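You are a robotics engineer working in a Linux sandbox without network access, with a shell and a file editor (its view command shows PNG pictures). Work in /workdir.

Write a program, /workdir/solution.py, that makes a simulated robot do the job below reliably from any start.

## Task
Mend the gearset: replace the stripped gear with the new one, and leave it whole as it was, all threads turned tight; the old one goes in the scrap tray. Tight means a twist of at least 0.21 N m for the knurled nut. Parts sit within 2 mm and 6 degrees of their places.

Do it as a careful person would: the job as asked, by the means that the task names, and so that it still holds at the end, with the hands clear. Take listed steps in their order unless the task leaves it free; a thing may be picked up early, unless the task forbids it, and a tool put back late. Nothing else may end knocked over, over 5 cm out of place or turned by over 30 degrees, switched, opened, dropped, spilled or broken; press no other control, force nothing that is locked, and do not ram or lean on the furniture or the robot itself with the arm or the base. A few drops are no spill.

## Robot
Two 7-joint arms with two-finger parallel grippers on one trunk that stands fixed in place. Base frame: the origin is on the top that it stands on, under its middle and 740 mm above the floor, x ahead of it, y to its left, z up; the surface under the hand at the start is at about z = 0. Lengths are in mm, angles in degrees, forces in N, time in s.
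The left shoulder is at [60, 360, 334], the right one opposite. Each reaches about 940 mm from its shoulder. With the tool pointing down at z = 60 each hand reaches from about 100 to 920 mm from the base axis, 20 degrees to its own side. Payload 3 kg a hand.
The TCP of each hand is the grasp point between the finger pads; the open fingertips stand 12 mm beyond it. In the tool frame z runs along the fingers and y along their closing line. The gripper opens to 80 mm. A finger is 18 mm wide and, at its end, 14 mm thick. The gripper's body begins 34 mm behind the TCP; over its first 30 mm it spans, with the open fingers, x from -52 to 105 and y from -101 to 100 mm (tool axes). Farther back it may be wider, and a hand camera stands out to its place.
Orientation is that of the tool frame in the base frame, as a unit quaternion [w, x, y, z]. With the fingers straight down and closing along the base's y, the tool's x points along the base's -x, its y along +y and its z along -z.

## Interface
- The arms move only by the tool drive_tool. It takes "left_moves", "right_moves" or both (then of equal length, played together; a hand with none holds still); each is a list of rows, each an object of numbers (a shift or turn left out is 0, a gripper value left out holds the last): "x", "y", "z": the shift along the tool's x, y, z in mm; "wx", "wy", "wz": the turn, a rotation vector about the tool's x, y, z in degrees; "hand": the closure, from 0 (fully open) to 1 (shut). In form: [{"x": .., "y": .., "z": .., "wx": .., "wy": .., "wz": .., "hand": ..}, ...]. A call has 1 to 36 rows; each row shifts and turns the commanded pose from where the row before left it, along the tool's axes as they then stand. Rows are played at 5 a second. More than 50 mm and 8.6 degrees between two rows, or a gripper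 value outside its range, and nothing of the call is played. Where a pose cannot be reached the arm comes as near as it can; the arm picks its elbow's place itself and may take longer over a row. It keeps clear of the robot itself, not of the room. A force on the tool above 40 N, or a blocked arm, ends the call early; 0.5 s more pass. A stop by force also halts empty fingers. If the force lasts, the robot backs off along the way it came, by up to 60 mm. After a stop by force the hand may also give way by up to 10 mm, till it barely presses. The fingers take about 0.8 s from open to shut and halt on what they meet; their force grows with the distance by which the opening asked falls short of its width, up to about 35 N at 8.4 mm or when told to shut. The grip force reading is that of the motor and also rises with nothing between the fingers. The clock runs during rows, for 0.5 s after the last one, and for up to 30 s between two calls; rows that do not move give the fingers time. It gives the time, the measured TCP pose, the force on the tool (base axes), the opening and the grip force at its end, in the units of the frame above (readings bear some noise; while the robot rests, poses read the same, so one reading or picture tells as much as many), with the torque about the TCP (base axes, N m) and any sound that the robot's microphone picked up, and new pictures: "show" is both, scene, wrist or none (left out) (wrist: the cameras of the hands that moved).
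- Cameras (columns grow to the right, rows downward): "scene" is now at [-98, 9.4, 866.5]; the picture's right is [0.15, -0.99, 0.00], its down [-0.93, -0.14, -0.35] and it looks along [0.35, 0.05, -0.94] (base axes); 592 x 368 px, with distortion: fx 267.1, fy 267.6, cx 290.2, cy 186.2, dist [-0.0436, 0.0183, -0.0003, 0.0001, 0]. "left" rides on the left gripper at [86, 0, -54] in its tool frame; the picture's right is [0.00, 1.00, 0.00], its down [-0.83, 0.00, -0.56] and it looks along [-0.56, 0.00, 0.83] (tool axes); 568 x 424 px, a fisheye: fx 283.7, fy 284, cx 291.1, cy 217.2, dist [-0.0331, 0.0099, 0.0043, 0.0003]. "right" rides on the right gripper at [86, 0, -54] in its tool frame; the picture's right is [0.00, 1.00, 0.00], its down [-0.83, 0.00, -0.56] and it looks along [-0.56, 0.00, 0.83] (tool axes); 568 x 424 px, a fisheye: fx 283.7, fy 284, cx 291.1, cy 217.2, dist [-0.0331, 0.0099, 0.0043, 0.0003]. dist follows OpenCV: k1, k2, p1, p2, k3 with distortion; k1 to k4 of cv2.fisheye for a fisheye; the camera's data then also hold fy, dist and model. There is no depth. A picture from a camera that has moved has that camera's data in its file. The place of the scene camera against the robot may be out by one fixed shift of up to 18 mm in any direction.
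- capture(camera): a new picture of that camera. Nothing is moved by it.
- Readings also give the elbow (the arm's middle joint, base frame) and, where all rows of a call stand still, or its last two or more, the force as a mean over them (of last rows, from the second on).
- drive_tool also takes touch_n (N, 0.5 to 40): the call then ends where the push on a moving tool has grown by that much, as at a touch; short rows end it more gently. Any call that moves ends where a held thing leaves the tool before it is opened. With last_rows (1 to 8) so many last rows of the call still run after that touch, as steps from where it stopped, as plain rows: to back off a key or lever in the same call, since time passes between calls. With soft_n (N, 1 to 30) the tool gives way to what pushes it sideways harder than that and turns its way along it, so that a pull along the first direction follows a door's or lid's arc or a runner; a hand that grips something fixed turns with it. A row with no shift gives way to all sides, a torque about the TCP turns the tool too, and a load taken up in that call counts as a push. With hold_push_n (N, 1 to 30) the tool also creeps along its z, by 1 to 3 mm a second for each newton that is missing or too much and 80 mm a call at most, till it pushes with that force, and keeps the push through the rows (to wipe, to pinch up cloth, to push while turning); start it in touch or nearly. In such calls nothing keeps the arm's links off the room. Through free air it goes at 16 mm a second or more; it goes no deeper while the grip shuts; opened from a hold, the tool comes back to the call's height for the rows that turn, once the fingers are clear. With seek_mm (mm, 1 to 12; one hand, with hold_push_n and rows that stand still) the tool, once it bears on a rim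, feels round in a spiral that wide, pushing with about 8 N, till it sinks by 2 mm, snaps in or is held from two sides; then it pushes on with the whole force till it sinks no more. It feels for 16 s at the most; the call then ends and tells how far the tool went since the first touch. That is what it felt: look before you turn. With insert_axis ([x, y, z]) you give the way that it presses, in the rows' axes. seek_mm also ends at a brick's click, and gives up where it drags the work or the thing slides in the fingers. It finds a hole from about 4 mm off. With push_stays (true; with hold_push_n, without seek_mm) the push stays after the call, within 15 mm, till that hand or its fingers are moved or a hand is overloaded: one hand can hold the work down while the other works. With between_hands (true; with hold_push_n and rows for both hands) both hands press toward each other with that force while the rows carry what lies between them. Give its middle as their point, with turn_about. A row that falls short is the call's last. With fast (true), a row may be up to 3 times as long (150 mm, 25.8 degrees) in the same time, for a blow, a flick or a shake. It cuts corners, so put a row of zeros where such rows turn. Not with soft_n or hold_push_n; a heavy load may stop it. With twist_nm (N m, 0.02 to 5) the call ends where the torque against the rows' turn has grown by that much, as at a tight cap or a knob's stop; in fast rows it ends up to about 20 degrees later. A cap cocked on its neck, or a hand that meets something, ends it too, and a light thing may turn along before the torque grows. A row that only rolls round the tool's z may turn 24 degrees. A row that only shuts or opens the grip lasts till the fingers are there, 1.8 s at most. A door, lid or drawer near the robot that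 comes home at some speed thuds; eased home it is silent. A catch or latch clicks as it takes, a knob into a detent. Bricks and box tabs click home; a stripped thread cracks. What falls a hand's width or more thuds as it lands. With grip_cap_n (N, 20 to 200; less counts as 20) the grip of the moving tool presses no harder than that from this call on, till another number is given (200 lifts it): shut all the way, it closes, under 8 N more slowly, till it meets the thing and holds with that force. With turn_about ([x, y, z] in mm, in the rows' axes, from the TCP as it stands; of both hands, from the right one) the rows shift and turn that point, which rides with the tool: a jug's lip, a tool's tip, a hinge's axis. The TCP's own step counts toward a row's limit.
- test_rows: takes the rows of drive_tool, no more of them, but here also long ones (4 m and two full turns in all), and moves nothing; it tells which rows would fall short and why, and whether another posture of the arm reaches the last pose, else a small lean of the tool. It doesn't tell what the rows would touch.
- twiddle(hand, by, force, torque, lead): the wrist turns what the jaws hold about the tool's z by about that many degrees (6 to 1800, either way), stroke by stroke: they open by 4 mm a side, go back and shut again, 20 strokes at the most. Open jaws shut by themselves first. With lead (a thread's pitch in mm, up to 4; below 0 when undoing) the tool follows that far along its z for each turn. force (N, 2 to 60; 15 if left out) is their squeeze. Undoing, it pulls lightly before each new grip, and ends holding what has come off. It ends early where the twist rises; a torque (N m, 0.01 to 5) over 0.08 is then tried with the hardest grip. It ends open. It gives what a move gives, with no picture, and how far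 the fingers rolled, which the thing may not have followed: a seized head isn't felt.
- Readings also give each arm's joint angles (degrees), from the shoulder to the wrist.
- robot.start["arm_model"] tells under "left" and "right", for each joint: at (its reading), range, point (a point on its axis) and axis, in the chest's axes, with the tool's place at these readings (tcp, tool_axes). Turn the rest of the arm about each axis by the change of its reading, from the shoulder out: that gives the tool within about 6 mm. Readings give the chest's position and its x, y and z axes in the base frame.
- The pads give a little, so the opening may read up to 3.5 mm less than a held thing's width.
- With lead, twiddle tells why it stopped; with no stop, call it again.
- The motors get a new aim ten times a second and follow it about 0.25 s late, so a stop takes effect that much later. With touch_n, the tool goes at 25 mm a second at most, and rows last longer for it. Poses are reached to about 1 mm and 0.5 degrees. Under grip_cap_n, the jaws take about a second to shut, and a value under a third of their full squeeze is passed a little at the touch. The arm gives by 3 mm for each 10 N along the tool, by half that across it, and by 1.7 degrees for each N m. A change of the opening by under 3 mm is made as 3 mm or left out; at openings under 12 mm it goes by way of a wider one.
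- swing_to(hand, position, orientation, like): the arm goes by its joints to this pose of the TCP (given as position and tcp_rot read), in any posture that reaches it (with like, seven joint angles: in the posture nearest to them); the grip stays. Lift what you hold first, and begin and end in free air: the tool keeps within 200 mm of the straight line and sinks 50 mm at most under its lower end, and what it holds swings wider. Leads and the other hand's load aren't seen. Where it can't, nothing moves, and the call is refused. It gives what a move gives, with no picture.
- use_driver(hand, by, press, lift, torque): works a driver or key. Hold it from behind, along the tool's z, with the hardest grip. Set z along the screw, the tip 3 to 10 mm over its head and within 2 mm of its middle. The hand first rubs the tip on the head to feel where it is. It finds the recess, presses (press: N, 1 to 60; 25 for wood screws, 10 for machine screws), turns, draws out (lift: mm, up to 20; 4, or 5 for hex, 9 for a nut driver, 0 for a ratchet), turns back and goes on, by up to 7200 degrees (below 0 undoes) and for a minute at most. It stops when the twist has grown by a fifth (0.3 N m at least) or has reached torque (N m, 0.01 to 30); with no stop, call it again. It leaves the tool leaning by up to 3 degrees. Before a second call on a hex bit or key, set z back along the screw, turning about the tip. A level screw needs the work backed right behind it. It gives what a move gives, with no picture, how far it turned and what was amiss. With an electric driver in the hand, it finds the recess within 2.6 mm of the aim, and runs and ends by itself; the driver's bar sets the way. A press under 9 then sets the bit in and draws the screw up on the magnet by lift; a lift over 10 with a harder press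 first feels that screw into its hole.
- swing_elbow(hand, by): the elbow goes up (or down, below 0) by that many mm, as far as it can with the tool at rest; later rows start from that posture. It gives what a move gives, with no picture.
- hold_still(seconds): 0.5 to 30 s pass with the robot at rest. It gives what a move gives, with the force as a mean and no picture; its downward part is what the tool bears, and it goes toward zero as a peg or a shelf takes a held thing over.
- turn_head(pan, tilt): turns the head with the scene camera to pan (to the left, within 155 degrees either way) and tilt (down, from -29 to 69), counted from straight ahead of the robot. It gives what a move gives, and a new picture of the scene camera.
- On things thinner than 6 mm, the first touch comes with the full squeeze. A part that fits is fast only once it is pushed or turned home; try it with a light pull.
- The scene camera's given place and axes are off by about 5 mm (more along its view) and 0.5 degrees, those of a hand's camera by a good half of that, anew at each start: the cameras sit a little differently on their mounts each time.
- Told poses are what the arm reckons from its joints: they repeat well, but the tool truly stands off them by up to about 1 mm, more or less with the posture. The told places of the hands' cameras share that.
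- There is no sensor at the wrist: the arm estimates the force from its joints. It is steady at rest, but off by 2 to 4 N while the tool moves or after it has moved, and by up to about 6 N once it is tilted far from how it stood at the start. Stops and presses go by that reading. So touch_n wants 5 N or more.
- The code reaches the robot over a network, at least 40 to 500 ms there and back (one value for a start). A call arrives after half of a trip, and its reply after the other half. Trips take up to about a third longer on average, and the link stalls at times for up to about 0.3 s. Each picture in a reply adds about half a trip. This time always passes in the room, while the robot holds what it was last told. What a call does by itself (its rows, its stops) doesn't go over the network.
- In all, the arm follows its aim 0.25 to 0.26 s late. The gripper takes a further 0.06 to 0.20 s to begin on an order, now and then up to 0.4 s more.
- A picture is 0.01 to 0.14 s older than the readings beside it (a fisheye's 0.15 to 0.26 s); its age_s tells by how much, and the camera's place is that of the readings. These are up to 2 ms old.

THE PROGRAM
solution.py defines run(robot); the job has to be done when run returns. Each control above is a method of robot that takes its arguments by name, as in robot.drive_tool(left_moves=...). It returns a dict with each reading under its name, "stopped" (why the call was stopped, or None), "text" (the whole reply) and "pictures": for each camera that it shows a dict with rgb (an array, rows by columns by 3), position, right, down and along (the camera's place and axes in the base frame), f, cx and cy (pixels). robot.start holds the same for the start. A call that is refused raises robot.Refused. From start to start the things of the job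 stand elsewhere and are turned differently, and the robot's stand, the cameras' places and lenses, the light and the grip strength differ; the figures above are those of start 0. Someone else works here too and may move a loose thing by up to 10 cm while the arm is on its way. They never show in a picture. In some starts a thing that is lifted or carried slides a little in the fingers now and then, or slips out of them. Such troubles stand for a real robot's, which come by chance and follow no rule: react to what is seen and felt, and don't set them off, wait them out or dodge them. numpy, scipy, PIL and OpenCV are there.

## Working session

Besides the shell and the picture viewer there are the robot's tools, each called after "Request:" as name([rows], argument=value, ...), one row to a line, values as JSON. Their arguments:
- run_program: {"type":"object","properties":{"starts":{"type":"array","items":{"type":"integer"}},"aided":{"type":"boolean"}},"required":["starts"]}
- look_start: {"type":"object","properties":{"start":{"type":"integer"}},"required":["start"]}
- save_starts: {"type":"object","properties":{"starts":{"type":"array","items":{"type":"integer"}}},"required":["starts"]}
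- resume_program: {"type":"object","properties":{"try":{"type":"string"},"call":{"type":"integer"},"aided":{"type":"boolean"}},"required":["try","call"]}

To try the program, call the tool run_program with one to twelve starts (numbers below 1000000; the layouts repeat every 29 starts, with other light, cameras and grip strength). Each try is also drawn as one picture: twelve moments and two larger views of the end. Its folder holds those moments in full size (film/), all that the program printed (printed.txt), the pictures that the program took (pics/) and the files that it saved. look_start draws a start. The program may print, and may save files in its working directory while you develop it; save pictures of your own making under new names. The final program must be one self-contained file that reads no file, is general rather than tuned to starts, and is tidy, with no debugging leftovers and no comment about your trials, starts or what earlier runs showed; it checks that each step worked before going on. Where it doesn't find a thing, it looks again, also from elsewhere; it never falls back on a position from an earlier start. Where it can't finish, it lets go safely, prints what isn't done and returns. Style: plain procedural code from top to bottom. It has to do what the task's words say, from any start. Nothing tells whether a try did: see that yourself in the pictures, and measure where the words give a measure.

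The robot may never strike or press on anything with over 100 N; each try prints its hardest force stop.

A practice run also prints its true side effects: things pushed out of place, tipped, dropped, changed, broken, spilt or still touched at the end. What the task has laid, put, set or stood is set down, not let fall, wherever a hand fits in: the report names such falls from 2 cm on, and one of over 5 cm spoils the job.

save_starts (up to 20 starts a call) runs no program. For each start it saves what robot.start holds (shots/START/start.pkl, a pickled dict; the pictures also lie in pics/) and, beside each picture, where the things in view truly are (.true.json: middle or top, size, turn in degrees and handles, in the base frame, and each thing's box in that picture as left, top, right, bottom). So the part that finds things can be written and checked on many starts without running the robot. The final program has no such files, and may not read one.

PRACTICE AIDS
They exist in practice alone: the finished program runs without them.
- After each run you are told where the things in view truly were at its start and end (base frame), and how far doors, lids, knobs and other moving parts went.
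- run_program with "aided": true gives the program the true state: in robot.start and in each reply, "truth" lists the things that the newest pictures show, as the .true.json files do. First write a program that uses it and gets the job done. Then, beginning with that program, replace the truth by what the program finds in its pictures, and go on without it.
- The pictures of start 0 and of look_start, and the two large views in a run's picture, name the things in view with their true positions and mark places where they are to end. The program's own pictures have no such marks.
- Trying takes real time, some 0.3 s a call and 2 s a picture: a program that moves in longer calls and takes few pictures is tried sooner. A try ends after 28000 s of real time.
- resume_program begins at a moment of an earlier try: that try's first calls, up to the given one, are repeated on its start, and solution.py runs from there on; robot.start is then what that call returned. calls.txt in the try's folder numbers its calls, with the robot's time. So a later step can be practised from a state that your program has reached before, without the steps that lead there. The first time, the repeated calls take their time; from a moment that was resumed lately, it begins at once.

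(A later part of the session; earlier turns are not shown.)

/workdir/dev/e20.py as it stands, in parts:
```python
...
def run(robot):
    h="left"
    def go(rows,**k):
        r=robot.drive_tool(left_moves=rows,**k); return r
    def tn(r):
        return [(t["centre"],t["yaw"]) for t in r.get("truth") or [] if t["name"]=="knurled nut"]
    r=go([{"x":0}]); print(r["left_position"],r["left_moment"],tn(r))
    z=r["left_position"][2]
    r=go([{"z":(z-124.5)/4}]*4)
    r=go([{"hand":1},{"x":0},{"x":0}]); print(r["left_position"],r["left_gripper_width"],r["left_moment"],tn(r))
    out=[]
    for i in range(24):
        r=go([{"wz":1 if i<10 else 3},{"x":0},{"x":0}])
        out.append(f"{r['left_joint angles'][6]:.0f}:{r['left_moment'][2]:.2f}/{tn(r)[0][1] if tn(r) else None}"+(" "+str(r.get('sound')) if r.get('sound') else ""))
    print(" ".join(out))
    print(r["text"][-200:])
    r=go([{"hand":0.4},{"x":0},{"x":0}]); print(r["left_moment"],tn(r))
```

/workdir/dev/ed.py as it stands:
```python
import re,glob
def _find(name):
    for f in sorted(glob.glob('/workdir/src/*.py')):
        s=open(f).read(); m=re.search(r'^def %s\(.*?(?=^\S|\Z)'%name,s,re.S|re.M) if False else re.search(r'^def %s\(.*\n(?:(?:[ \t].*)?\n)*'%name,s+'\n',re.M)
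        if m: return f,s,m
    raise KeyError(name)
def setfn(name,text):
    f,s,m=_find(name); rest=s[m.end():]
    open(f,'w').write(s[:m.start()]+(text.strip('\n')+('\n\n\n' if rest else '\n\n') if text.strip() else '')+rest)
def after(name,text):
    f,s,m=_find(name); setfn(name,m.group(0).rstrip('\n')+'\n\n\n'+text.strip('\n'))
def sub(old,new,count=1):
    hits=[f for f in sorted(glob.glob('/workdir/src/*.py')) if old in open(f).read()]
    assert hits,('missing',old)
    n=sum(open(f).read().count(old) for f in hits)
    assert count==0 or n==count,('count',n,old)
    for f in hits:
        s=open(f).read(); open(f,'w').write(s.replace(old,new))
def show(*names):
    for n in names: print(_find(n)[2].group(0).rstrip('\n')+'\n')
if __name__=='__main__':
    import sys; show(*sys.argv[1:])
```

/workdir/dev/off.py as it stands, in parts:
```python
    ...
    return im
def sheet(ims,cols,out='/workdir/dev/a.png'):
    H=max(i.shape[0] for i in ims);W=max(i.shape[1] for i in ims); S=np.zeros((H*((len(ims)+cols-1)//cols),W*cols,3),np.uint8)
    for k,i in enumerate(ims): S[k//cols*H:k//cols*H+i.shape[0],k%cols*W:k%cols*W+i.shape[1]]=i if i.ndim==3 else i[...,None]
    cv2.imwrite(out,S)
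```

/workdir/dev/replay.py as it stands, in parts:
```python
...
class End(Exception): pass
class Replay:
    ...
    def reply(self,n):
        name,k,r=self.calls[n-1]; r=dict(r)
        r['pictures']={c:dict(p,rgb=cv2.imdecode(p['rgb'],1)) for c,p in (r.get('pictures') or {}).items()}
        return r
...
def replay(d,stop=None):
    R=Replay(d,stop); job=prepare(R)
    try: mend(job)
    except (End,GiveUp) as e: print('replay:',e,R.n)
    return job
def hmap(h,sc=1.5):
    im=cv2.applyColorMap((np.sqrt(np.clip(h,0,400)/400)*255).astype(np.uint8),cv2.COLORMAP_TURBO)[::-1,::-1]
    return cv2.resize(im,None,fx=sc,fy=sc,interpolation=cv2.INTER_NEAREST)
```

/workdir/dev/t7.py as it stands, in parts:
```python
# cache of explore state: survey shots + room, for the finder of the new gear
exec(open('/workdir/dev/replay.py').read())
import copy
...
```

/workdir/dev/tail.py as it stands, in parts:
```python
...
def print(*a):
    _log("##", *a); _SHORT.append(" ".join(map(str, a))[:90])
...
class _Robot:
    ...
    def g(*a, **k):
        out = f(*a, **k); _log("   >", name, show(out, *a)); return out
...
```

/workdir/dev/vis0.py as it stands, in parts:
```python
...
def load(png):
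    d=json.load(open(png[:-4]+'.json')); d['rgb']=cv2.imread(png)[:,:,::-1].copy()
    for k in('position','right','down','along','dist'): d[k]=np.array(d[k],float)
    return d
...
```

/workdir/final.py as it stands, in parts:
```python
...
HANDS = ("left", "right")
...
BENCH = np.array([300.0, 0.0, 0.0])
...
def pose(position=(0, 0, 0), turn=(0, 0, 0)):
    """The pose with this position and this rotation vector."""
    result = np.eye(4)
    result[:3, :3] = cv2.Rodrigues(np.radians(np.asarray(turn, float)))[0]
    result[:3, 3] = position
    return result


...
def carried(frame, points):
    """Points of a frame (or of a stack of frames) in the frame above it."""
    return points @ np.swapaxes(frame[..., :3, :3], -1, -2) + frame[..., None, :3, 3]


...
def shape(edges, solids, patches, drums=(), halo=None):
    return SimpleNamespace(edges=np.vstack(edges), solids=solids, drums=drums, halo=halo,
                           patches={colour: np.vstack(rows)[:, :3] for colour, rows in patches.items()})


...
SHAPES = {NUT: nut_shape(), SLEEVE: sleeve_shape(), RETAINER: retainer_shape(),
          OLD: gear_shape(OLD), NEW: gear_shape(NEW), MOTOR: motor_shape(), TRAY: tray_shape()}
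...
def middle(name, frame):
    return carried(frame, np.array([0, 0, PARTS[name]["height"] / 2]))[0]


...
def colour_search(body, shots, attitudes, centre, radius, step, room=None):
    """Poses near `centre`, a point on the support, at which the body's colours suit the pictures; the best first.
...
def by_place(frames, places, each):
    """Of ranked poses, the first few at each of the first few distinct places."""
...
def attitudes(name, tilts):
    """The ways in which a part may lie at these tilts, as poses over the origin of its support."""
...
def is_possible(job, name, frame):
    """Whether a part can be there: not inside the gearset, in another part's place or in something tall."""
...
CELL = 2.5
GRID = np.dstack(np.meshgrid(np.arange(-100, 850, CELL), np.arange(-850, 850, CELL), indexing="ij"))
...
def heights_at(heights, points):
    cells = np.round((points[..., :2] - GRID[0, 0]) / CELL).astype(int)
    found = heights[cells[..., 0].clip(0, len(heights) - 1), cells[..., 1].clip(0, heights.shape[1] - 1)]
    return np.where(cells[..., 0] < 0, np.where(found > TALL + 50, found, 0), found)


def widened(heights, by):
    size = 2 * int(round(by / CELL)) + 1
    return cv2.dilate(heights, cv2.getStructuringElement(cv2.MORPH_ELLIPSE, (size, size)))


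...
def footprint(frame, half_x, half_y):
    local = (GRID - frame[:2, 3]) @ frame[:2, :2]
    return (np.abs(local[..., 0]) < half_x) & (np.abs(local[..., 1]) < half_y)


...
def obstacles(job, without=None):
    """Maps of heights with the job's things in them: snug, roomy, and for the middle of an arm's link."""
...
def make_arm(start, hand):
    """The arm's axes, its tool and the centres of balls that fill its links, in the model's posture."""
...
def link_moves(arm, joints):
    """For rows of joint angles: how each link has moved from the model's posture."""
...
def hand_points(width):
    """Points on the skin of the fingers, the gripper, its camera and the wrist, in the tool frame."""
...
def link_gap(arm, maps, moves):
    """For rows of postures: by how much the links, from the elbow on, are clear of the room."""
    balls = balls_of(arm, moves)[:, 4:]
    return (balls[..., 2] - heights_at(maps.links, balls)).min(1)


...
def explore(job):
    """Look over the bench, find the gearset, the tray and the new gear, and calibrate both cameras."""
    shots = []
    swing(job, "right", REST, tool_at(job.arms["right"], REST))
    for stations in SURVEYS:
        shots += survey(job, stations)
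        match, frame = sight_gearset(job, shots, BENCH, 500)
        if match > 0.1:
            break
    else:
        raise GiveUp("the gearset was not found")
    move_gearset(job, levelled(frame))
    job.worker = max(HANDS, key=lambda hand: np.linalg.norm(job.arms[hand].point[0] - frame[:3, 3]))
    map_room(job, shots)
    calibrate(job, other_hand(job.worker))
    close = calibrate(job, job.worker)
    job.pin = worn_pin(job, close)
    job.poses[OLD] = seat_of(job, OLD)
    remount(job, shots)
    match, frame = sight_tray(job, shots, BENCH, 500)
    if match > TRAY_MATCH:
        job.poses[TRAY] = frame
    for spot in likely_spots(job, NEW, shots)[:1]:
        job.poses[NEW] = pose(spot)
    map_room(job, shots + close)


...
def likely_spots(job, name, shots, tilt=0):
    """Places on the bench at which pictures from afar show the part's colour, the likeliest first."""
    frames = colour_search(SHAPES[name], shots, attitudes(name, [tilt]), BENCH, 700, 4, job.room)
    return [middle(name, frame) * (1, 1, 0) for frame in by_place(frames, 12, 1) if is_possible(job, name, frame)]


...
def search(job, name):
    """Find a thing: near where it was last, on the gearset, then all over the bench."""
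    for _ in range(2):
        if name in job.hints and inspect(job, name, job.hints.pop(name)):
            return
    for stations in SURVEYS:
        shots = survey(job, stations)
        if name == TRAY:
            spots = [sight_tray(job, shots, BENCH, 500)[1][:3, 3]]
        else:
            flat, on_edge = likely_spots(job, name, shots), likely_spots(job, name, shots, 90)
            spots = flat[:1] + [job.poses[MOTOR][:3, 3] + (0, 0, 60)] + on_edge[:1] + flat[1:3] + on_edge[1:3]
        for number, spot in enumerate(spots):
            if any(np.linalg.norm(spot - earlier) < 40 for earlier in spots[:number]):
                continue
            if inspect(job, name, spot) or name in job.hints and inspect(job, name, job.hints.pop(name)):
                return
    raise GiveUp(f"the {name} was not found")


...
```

```bash
cd /workdir; cat dev/lg.sh; python - <<'EOF'
exec(open('dev/ed.py').read().split("if __name__")[0])
setfn('likely_spots','''def likely_spots(job, name, shots, tilt=0, room=None):
    """Places on the bench at which pictures from afar show the part's colour, the likeliest first."""
    frames = colour_search(SHAPES[name], shots, attitudes(name, [tilt]), BENCH, 700, 4, room)
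    return [middle(name, frame) * (1, 1, 0) for frame in by_place(frames, 12, 1) if is_possible(job, name, frame)]
''')
sub("flat, on_edge = likely_spots(job, name, shots), likely_spots(job, name, shots, 90)","flat, on_edge = (likely_spots(job, name, shots, tilt, job.room) for tilt in (0, 90))")
EOF
awk '$1>=205 && $1<=240 && $1 ~ /^[0-9]+$/ || (p && /^ +>|^##/) {p=1; print} $1==241{exit}' runs/021_start4/log.txt | cut -c1-220
```

```text
#!/bin/bash
# lg.sh run pattern before after
grep -E -B${3:-3} -A${4:-3} "$2" /workdir/runs/$1/log.txt | sed -E 's/ j=\[[^]]*\]//; s/stopped in row ([0-9]+) \([a-z]+ hand\): the force on the tool changed.*/TOUCH r\1/; s/ like_off=[0-9]+//; s/, /,/g; s/\.0\b//g' | cut -c1-${5:-200}
205 swing l t=358 p=[463.8, 373.2, 494.8] w=80.1 F=[-0.0, -0.0, 0.0] j=[24, -20, -24, 112, 0, 100, 0] like_off=1 in=[-1.0, 1.0, 7.0]/0  
206 swing r t=360 p=[232.0, 284.4, 117.9] w=50.8 F=[-1.0, 2.0, -1.0] j=[72, 35, 2, 99, -2, 44, -103] like_off=3 in=[-1.0, 0.0, 7.0]/0  
208 drive r t=361 p=[231.6, 284.5, 118.0] w=50.8 F=[-1.0, 2.0, -1.0] j=[72, 35, 2, 99, -2, 44, -103] in=[-1.0, 1.0, 6.0]/0 {'show': 'wrist'} 
   > best_fit tray m=0.54 [231.0, 285.5, -4.4] yaw 87.1 tilt 0.0 true ([232.0, 286.0, 14.0], -93.0, 0)
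209 drive r t=362 p=[231.3, 285.7, 67.3] w=50.8 F=[-2.0, 1.0, 1.0] j=[72, 41, 2, 98, -3, 39, -102] in=[-1.0, 1.0, 6.0]/0  
210 drive r t=364 p=[230.9, 285.5, 31.7] w=50.8 F=[-1.0, 1.0, -1.0] j=[72, 45, 3, 97, -3, 36, -102] in=[-1.0, 1.0, 6.0]/0 {'touch_n': 10} 
211 drive r t=367 p=[231.1, 286.1, 17.5] w=50.8 F=[0.0, 2.0, -0.0] j=[72, 47, 3, 96, -4, 35, -102] in=[-0.0, 0.0, 6.0]/0 {'touch_n': 6} stopped in row 10 (right hand): the force on the tool changed by as much as was aske
212 drive r t=368 p=[231.4, 285.4, 17.6] w=68.9 F=[-0.0, 1.0, 0.0] j=[72, 47, 3, 97, -4, 35, -102]  
213 drive r t=371 p=[231.0, 285.3, 117.2] w=68.9 F=[1.0, 1.0, -1.0] j=[70, 36, 5, 99, -4, 44, -102]  
214 drive r t=372 p=[231.2, 285.5, 117.5] w=68.9 F=[1.0, 1.0, -1.0] j=[70, 36, 5, 99, -4, 44, -102] {'show': 'wrist'} 
   > best_fit stripped gear m=0.39 [231.3, 285.6, 4.1] yaw -0.3 tilt 0.0 true ([231.0, 285.0, 11.0], -90.0, 0)
   > rank left 336->247 cost 50 at [156.0, -120.0, 14.0] j=[79.0, 19.0, -0.0, 139.0, 0.0, 22.0, -4.0]
   > rank right 336->86 cost 87 at [156.0, -120.0, 16.0] j=[68.0, 3.0, 0.0, 161.0, 0.0, 46.0, 0.0]
215 drive l t=374 p=[463.9, 373.2, 494.7] w=70.0 F=[-0.0, -0.0, 0.0] j=[24, -20, -24, 112, 0, 100, 0]  
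216 swing r t=376 p=[231.4, 285.6, 227.0] w=68.9 F=[-2.0, 1.0, -2.0] j=[68, 26, 7, 97, -4, 56, -102] like_off=1  
217 swing r t=379 p=[487.7, -378.1, 413.3] w=68.9 F=[-1.0, 1.0, -1.0] j=[67, -19, -67, 112, 0, 99, 0] like_off=1  
218 swing l t=381 p=[235.9, -119.9, 182.9] w=70.0 F=[-0.0, -0.0, 1.0] j=[73, 6, -3, 134, 0, 38, -12] like_off=2  
219 swing l t=382 p=[156.5, -120.2, 73.9] w=70.0 F=[-0.0, 1.0, 1.0] j=[77, 19, 0, 138, -1, 22, -2] like_off=1  
221 drive l t=383 p=[156.4, -120.2, 73.9] w=70.0 F=[0.0, 1.0, 0.0] j=[77, 19, 0, 138, -1, 22, -3] {'show': 'wrist'} 
   > best_fit new gear m=0.34 [164.5, -117.0, 0.2] yaw -0.8 tilt 0.0 true ([161.0, -116.0, 7.0], -159.0, 0)
   > best_fit new gear m=0.34 [164.5, -116.8, 0.2] yaw -0.7 tilt 0.0 true ([161.0, -116.0, 7.0], -159.0, 0)
222 drive l t=384 p=[164.6, -116.9, 73.6] w=70.0 F=[-2.0, 0.0, 1.0] j=[76, 18, 0, 139, -1, 21, -4]  
223 drive l t=386 p=[164.6, -116.8, 38.8] w=70.0 F=[-2.0, 0.0, 2.0] j=[76, 24, 0, 138, -1, 17, -4] {'touch_n': 15} 
224 drive l t=388 p=[164.6, -116.9, 13.2] w=70.0 F=[-1.0, 0.0, 1.0] j=[76, 28, 0, 136, -1, 14, -4] {'touch_n': 10} 
225 drive l t=390 p=[164.7, -117.0, 13.4] w=50.8 F=[-1.0, 0.0, 1.0] j=[76, 28, 0, 136, -1, 14, -4]  
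226 drive l t=391 p=[164.1, -116.7, 73.7] w=50.8 F=[-1.0, 0.0, -2.0] j=[75, 18, 1, 139, -1, 21, -4] in=[2.0, 0.0, 7.0]/0  
   > rank left 24->24 cost 61 at [159.0, 61.0, 78.0] j=[106.0, -25.0, -43.0, 170.0, -31.0, 33.0, -79.0]
   > rank left 14400->719 cost 54 at [380.0, -170.0, 14.0] j=[59.0, 34.0, -0.0, 111.0, -0.0, 35.0, -1.0]
227 swing r t=395 p=[467.2, -376.1, 486.1] w=68.9 F=[-2.0, 0.0, -1.0] j=[32, -20, -31, 112, 0, 100, 0] like_off=1 in=[2.0, 0.0, 7.0]/0  
228 swing l t=396 p=[243.1, -117.2, 73.6] w=50.8 F=[-1.0, 1.0, -1.0] j=[67, 21, 1, 134, -1, 23, -13] like_off=1 in=[2.0, 0.0, 7.0]/0  
229 swing l t=398 p=[379.8, -170.4, 73.8] w=50.8 F=[-2.0, 1.0, 0.0] j=[57, 34, 1, 111, -1, 34, 0] like_off=1 in=[2.0, -0.0, 7.0]/0  
231 drive l t=402 p=[379.6, -170.7, 27.0] w=50.8 F=[-0.0, 0.0, 1.0] j=[57, 39, 1, 109, -1, 30, 0] in=[2.0, 0.0, 6.0]/0 {'touch_n': 10} 
232 drive l t=404 p=[380.6, -170.8, 13.5] w=50.8 F=[0.0, 1.0, 2.0] j=[57, 41, 1, 108, -1, 29, 0] in=[2.0, 0.0, 6.0]/0 {'touch_n': 6} stopped in row 10 (left hand): the force on the tool changed by as much as was asked; t
233 drive l t=405 p=[380.4, -169.8, 13.4] w=68.9 F=[-1.0, 0.0, 1.0] j=[57, 41, 1, 109, -1, 29, 0]  
234 drive l t=407 p=[380.0, -170.0, 74.5] w=68.9 F=[-1.0, 1.0, -1.0] j=[57, 33, 1, 111, -1, 34, 0]  
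235 drive l t=408 p=[379.9, -170.0, 74.1] w=68.9 F=[-2.0, 1.0, -1.0] j=[57, 34, 1, 111, -1, 34, 0] {'show': 'wrist'} 
   > best_fit new gear m=0.68 [379.9, -170.2, 0.1] yaw -0.8 tilt 0.1 true ([380.0, -168.0, 7.0], -136.0, 0)
   > best_fit new gear m=0.68 [379.9, -170.2, 0.1] yaw -0.8 tilt 0.1 true ([380.0, -168.0, 7.0], -136.0, 0)
   > rank left 336->419 cost 195 at [380.0, -170.0, 14.0] j=[59.0, 34.0, -0.0, 111.0, -0.0, 35.0, 6.0]
   > rank right 336->471 cost 6 at [380.0, -170.0, 14.0] j=[31.0, 7.0, 0.0, 161.0, 0.0, 13.0, -6.0]
236 drive r t=410 p=[467.3, -376.3, 486.1] w=68.9 F=[-2.0, -0.0, -1.0] j=[32, -20, -31, 112, 0, 100, 0]  
237 swing l t=413 p=[482.8, 379.2, 435.4] w=68.9 F=[-0.0, -1.0, 0.0] j=[60, -21, -60, 112, 0, 99, 1] like_off=2  
238 swing r t=416 p=[460.0, -170.1, 183.5] w=68.9 F=[-0.0, 1.0, -1.0] j=[28, -3, -3, 147, 0, 35, -10] like_off=1  
239 swing r t=417 p=[379.3, -170.7, 73.6] w=68.9 F=[-0.0, 1.0, -1.0] j=[31, 6, 0, 160, 0, 12, -6] like_off=1  
```

```bash
cd /workdir; cat > dev/t8.py <<'EOF'
exec(open('/workdir/dev/replay.py').read())
job=pickle.load(open('dev/job_021_start4.pkl','rb')); R=Replay('021_start4')
job.arms={h:make_arm(R.start,h) for h in HANDS}
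for n in (200,218,221,235,236,237,238,241):
    r=R.calls[n-1][2]
    if isinstance(r,dict): print(n,[(t['name'],t['centre'],t.get('size'),t['yaw']) for t in r.get('truth') or [] if 'leaf' in t['name']])
a=np.array(R.reply(236)['left_joint angles']); b=np.array(R.reply(237)['left_joint angles'])
steps=np.linspace(a,b,15); arm=job.arms['left']; mv=link_moves(arm,steps); tools=mv[:,6]@arm.tool
maps=obstacles(job); pts=hand_points(69)
for s,t,m in zip(steps,tools,mv):
    P=carried(t,pts); g=P[:,2]-heights_at(maps.snug,P); k=g.argmin()
    print(np.round(t[:3,3]),'gap',round(g[k]),np.round(P[k]),'links',np.round(link_gap(arm,maps,m[None])))
im=hmap(job.room,2)
def px(p): 
    c=(p[:2]-GRID[0,0])/CELL; return int((job.room.shape[1]-1-c[1])*2),int((job.room.shape[0]-1-c[0])*2)
for t in tools:
    for p in carried(t,pts)[::3]:
        if p[2]<260: cv2.circle(im,px(p),1,(255,255,255),-1)
    cv2.circle(im,px(t[:3,3]),3,(0,0,0),-1)
cv2.imwrite('dev/a.png',im[100:,250:1000])
for y in range(60,280,15): print(y,[int(heights_at(job.room,np.array([x,y,0.]))) for x in range(340,580,15)])
EOF
python dev/t8.py; ls runs/021_start4 runs/021_start4/film
```

```text
200 [('gear leaflet', [449.0, 162.0, 133.0], [420.0, 193.0, 265.0], -79.0)]
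218 [('gear leaflet', [449.0, 162.0, 133.0], [420.0, 193.0, 265.0], -79.0)]
221 [('gear leaflet', [449.0, 162.0, 133.0], [420.0, 193.0, 265.0], -79.0)]
235 [('gear leaflet', [449.0, 162.0, 133.0], [420.0, 193.0, 265.0], -79.0)]
236 [('gear leaflet', [449.0, 162.0, 133.0], [420.0, 193.0, 265.0], -79.0)]
237 [('gear leaflet', [468.0, 211.0, 133.0], [420.0, 193.0, 265.0], -70.0)]
238 [('gear leaflet', [468.0, 211.0, 133.0], [420.0, 193.0, 265.0], -70.0)]
241 [('gear leaflet', [468.0, 211.0, 133.0], [420.0, 193.0, 265.0], -70.0)]
[ 380. -170.   73.] gap 60 [ 333. -186.   60.] links [178.]
[ 420. -143.  109.] gap 94 [ 385. -177.   94.] links [178.]
[ 455. -113.  146.] gap 129 [ 423. -148.  129.] links [157.]
[485. -79. 183.] gap 117 [443. -17. 247.] links [146.]
[510. -42. 221.] gap 105 [463.  15. 285.] links [134.]
[529.  -2. 257.] gap 103 [478.  51. 323.] links [146.]
[542.  40. 291.] gap 68 [520.  53. 348.] links [130.]
[550.  83. 323.] gap 28 [521.  53. 308.] links [162.]
[553. 127. 351.] gap 94 [521.  75. 374.] links [200.]
[551. 172. 375.] gap 104 [524. 131. 364.] links [249.]
[544. 216. 396.] gap 154 [517. 127. 434.] links [277.]
[534. 260. 412.] gap 177 [505. 180. 457.] links [300.]
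[520. 302. 424.] gap 213 [455. 339. 493.] links [307.]
[502. 342. 431.] gap 226 [451. 380. 506.] links [307.]
[483. 379. 435.] gap 159 [469. 337. 439.] links [304.]
60 [0, 0, 20, 50, 80, 110, 130, 160, 190, 220, 240, 270, 280, 190, 160, 110]
75 [0, 0, 30, 60, 90, 110, 140, 170, 190, 220, 250, 270, 280, 180, 160, 110]
90 [0, 0, 40, 60, 90, 120, 150, 170, 200, 230, 260, 280, 210, 180, 150, 90]
105 [0, 0, 40, 70, 100, 120, 150, 180, 210, 230, 260, 280, 270, 160, 140, 0]
120 [0, 0, 50, 70, 100, 130, 160, 180, 210, 240, 270, 280, 270, 160, 130, 0]
135 [0, 20, 50, 80, 110, 130, 160, 190, 220, 250, 270, 280, 260, 190, 130, 0]
150 [0, 30, 50, 90, 110, 140, 170, 190, 220, 250, 280, 280, 250, 180, 140, 0]
165 [0, 30, 60, 90, 120, 150, 170, 200, 230, 260, 280, 280, 240, 170, 140, 0]
180 [0, 40, 70, 90, 120, 150, 180, 210, 230, 260, 280, 280, 210, 190, 0, 0]
195 [0, 50, 70, 100, 130, 160, 180, 210, 240, 270, 280, 230, 190, 130, 0, 0]
210 [20, 50, 80, 110, 140, 160, 190, 220, 250, 270, 280, 210, 170, 130, 0, 0]
225 [30, 60, 90, 110, 140, 170, 200, 220, 250, 270, 280, 180, 160, 110, 0, 0]
240 [30, 60, 90, 120, 150, 170, 200, 230, 260, 280, 210, 180, 150, 90, 0, 0]
255 [40, 70, 100, 120, 150, 180, 210, 230, 260, 280, 210, 160, 140, 0, 0, 0]
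270 [40, 70, 100, 130, 160, 180, 210, 240, 270, 280, 200, 160, 130, 0, 0, 0]
runs/021_start4:
calls.txt
film
film.png
log.txt
pics
printed.txt
rec.pkl
solution.py

runs/021_start4/film:
00_0s.png
01_23s.png
02_55s.png
03_83s.png
04_108s.png
05_136s.png
06_172s.png
07_215s.png
08_268s.png
09_332s.png
10_410s.png
11_483s.png
```

View /workdir/dev/a.png

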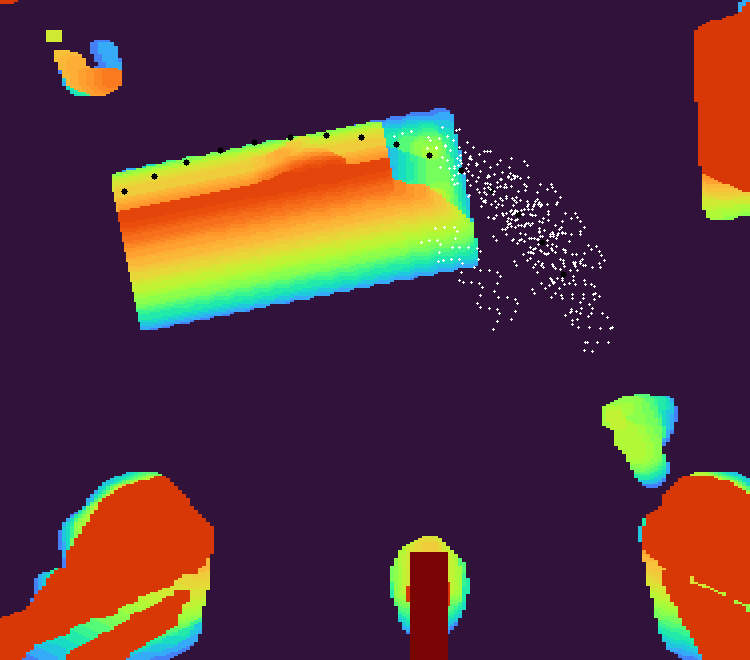

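```bash
cd /workdir; cat > dev/t8.py <<'EOF'
exec(open('/workdir/dev/replay.py').read())
_lr=level_ridges; got=[]
def level_ridges(h):
    got.append(h.copy()); _lr(h); got.append(h.copy())
    if len(got)==4: raise End('x')
def likely_spots(job,name,shots,tilt=0,room=None): return []
ims=[]
for d in sys.argv[1:]:
    got.clear(); job=replay(d)
    pickle.dump(got,open(f'dev/maps_{d}.pkl','wb'))
    h=got[2]; closed=widened(-widened(-np.minimum(h,1),75),75)
    ims+=[hmap(x,1)[20:330,100:560] for x in (h,closed*100,got[3])]
sheet(ims,3)
EOF
python dev/t8.py 021_start4 021_start6
```

```text
replay: x 45
replay: x 44
```

View /workdir/dev/a.png

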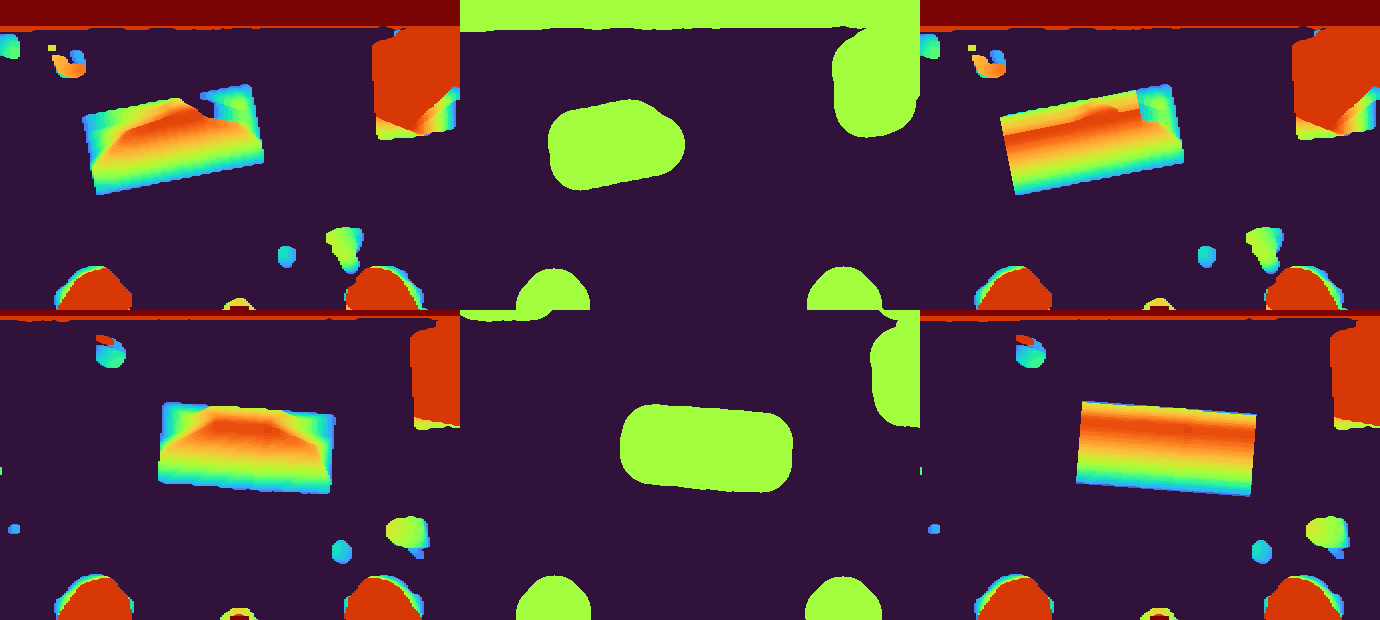

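```bash
cd /workdir; cat > dev/t8.py <<'EOF'
exec(open('/workdir/dev/replay.py').read())
import os
_lr=level_ridges; got=[]
def level_ridges(h):
    got.append(h.copy()); _lr(h)
    if len(got)==2: raise End('x')
def likely_spots(job,name,shots,tilt=0,room=None): return []
os.makedirs('dev/maps',exist_ok=True)
for d in sys.argv[1:]:
    got.clear()
    try: job=replay(d)
    except Exception as e: print(d,e); continue
    true=None
    for r in [job.robot.start]+[c[2] for c in job.robot.calls[:40]]:
        if isinstance(r,dict):
            for t in r.get('truth') or []:
                if 'leaflet' in t['name'] and true is None: true=t
    if got: pickle.dump((got[-1].astype(np.int16),len(got),true),open(f'dev/maps/{d}.pkl','wb'))
EOF
rm dev/maps_*.pkl; (timeout 570 python dev/t8.py $(cd runs; ls -d 021_* 017_* ) > /tmp/a.txt 2>&1 &) ; timeout 570 python dev/t8.py $(cd runs; ls -d 019_* 020_*) > /tmp/b.txt 2>&1; sleep 5; ls dev/maps | wc -l; grep -v "replay: x" /tmp/a.txt /tmp/b.txt
```

```text
48
```

```bash
cd /workdir; cat > dev/t9.py <<'EOF'
exec(open('/workdir/dev/replay.py').read())
import os
def new(heights):
    labels, count = ndimage.label(widened(-widened(-widened(np.minimum(heights, 1), 0), 60), 60))
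    for label in range(1, count + 1):
        centre, size, angle = cv2.minAreaRect(GRID[labels == label].astype(np.float32))
        if max(size) < 600 and centre[0] > 200 and max(size) > 200:
            frame = pose((*centre, 0), (0, 0, angle + 90 * (size[1] > size[0])))
            cells = footprint(frame, max(size) / 2 + CELL, min(size) / 2 + CELL)
            along, across = ((GRID[cells] - centre) @ frame[:2, :2] // 4).astype(int).T
            inner = np.abs(along) < along.max() / 2
            bands = across - across.min() + 1
            profile = ndimage.median(heights[cells][inner], bands[inner], np.arange(bands.max() + 1))
            heights[cells] = np.fmax(heights[cells], np.array(profile)[bands])
ims=[]
for f in sorted(os.listdir('dev/maps')):
    h,n,t=pickle.load(open('dev/maps/'+f,'rb')); h=h.astype(np.float32)
    F=pose((*t['centre'][:2],0),(0,0,t['yaw']))
    P=carried(F,np.dstack(np.meshgrid(np.linspace(-205,205,42),np.linspace(-96,96,60),[0.],indexing='ij')).reshape(-1,3)).reshape(42,60,3)
    out=[]
    for fn in (level_ridges,new):
        g=h.copy(); fn(g); top=heights_at(g,P).max(1); out.append((int(top.min()),int((top<250).sum()),int(((g>0)&(h==0)).sum()*6.25/100)))
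    print(f[:-4],n,t['size'],out)
    ims.append(hmap(h,0.5)[10:165,30:290])
sheet(ims,6)
EOF
python dev/t9.py
```

```text
017_start1 2 [420.0, 193.0, 265.0] [(280, 0, 21), (280, 0, 23)]
017_start10 2 [420.0, 193.0, 265.0] [(260, 0, 36), (260, 0, 22)]
017_start12 2 [420.0, 193.0, 265.0] [(300, 0, 31), (300, 0, 31)]
017_start13 2 [420.0, 193.0, 265.0] [(290, 0, 15), (290, 0, 14)]
017_start14 2 [420.0, 193.0, 265.0] [(300, 0, 21), (300, 0, 19)]
017_start15 2 [420.0, 193.0, 265.0] [(260, 0, 38), (260, 0, 17)]
017_start16 2 [420.0, 193.0, 265.0] [(290, 0, 42), (290, 0, 22)]
017_start17 2 [420.0, 193.0, 265.0] [(260, 0, 12), (260, 0, 12)]
017_start18 2 [420.0, 193.0, 265.0] [(300, 0, 26), (300, 0, 13)]
017_start20 2 [420.0, 193.0, 265.0] [(300, 0, 18), (300, 0, 16)]
017_start21 2 [420.0, 193.0, 265.0] [(270, 0, 24), (270, 0, 24)]
017_start6 2 [420.0, 193.0, 265.0] [(270, 0, 50), (270, 0, 46)]
019_start12 2 [420.0, 193.0, 265.0] [(300, 0, 25), (300, 0, 29)]
019_start13 2 [420.0, 193.0, 265.0] [(300, 0, 14), (300, 0, 14)]
019_start22 2 [420.0, 193.0, 265.0] [(300, 0, 59), (300, 0, 32)]
019_start23 2 [420.0, 193.0, 265.0] [(300, 0, 21), (300, 0, 22)]
019_start24 2 [420.0, 193.0, 265.0] [(260, 0, 27), (260, 0, 22)]
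019_start25 2 [420.0, 193.0, 265.0] [(270, 0, 29), (270, 0, 15)]
019_start26 2 [420.0, 193.0, 265.0] [(300, 0, 30), (300, 0, 37)]
019_start27 2 [420.0, 193.0, 265.0] [(300, 0, 17), (300, 0, 14)]
019_start28 2 [420.0, 193.0, 265.0] [(290, 0, 23), (290, 0, 33)]
019_start35 2 [420.0, 193.0, 265.0] [(270, 0, 31), (270, 0, 24)]
019_start44 2 [420.0, 193.0, 265.0] [(260, 0, 69), (260, 0, 10)]
019_start50 2 [420.0, 193.0, 265.0] [(270, 0, 17), (270, 0, 20)]
020_start13 2 [420.0, 193.0, 265.0] [(290, 0, 15), (290, 0, 15)]
020_start41 2 [420.0, 193.0, 265.0] [(300, 0, 30), (300, 0, 29)]
020_start42 2 [420.0, 193.0, 265.0] [(300, 0, 12), (300, 0, 15)]
020_start58 2 [420.0, 193.0, 265.0] [(300, 0, 17), (300, 0, 25)]
020_start59 2 [420.0, 193.0, 265.0] [(290, 0, 17), (290, 0, 22)]
020_start60 2 [420.0, 193.0, 265.0] [(290, 0, 38), (290, 0, 20)]
020_start61 2 [420.0, 193.0, 265.0] [(300, 0, 32), (300, 0, 30)]
020_start62 2 [420.0, 193.0, 265.0] [(280, 0, 19), (280, 0, 19)]
020_start63 2 [420.0, 193.0, 265.0] [(300, 0, 28), (300, 0, 32)]
020_start64 2 [420.0, 193.0, 265.0] [(270, 0, 27), (270, 0, 43)]
020_start65 2 [420.0, 193.0, 265.0] [(300, 0, 18), (300, 0, 19)]
020_start66 2 [420.0, 193.0, 265.0] [(300, 0, 27), (300, 0, 25)]
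021_start0 2 [420.0, 193.0, 265.0] [(300, 0, 100), (300, 0, 18)]
021_start1 2 [420.0, 193.0, 265.0] [(280, 0, 20), (280, 0, 26)]
021_start10 2 [420.0, 193.0, 265.0] [(270, 0, 25), (270, 0, 22)]
021_start11 2 [420.0, 193.0, 265.0] [(300, 0, 26), (300, 0, 19)]
021_start2 2 [420.0, 193.0, 265.0] [(290, 0, 62), (290, 0, 38)]
021_start3 2 [420.0, 193.0, 265.0] [(300, 0, 49), (300, 0, 25)]
021_start4 2 [420.0, 193.0, 265.0] [(110, 8, 44), (280, 0, 49)]
021_start5 2 [420.0, 193.0, 265.0] [(300, 0, 18), (300, 0, 26)]
021_start6 2 [420.0, 193.0, 265.0] [(270, 0, 45), (270, 0, 44)]
021_start7 2 [420.0, 193.0, 265.0] [(300, 0, 20), (300, 0, 22)]
021_start8 2 [420.0, 193.0, 265.0] [(300, 0, 25), (300, 0, 29)]
021_start9 2 [420.0, 193.0, 265.0] [(300, 0, 56), (300, 0, 45)]
```

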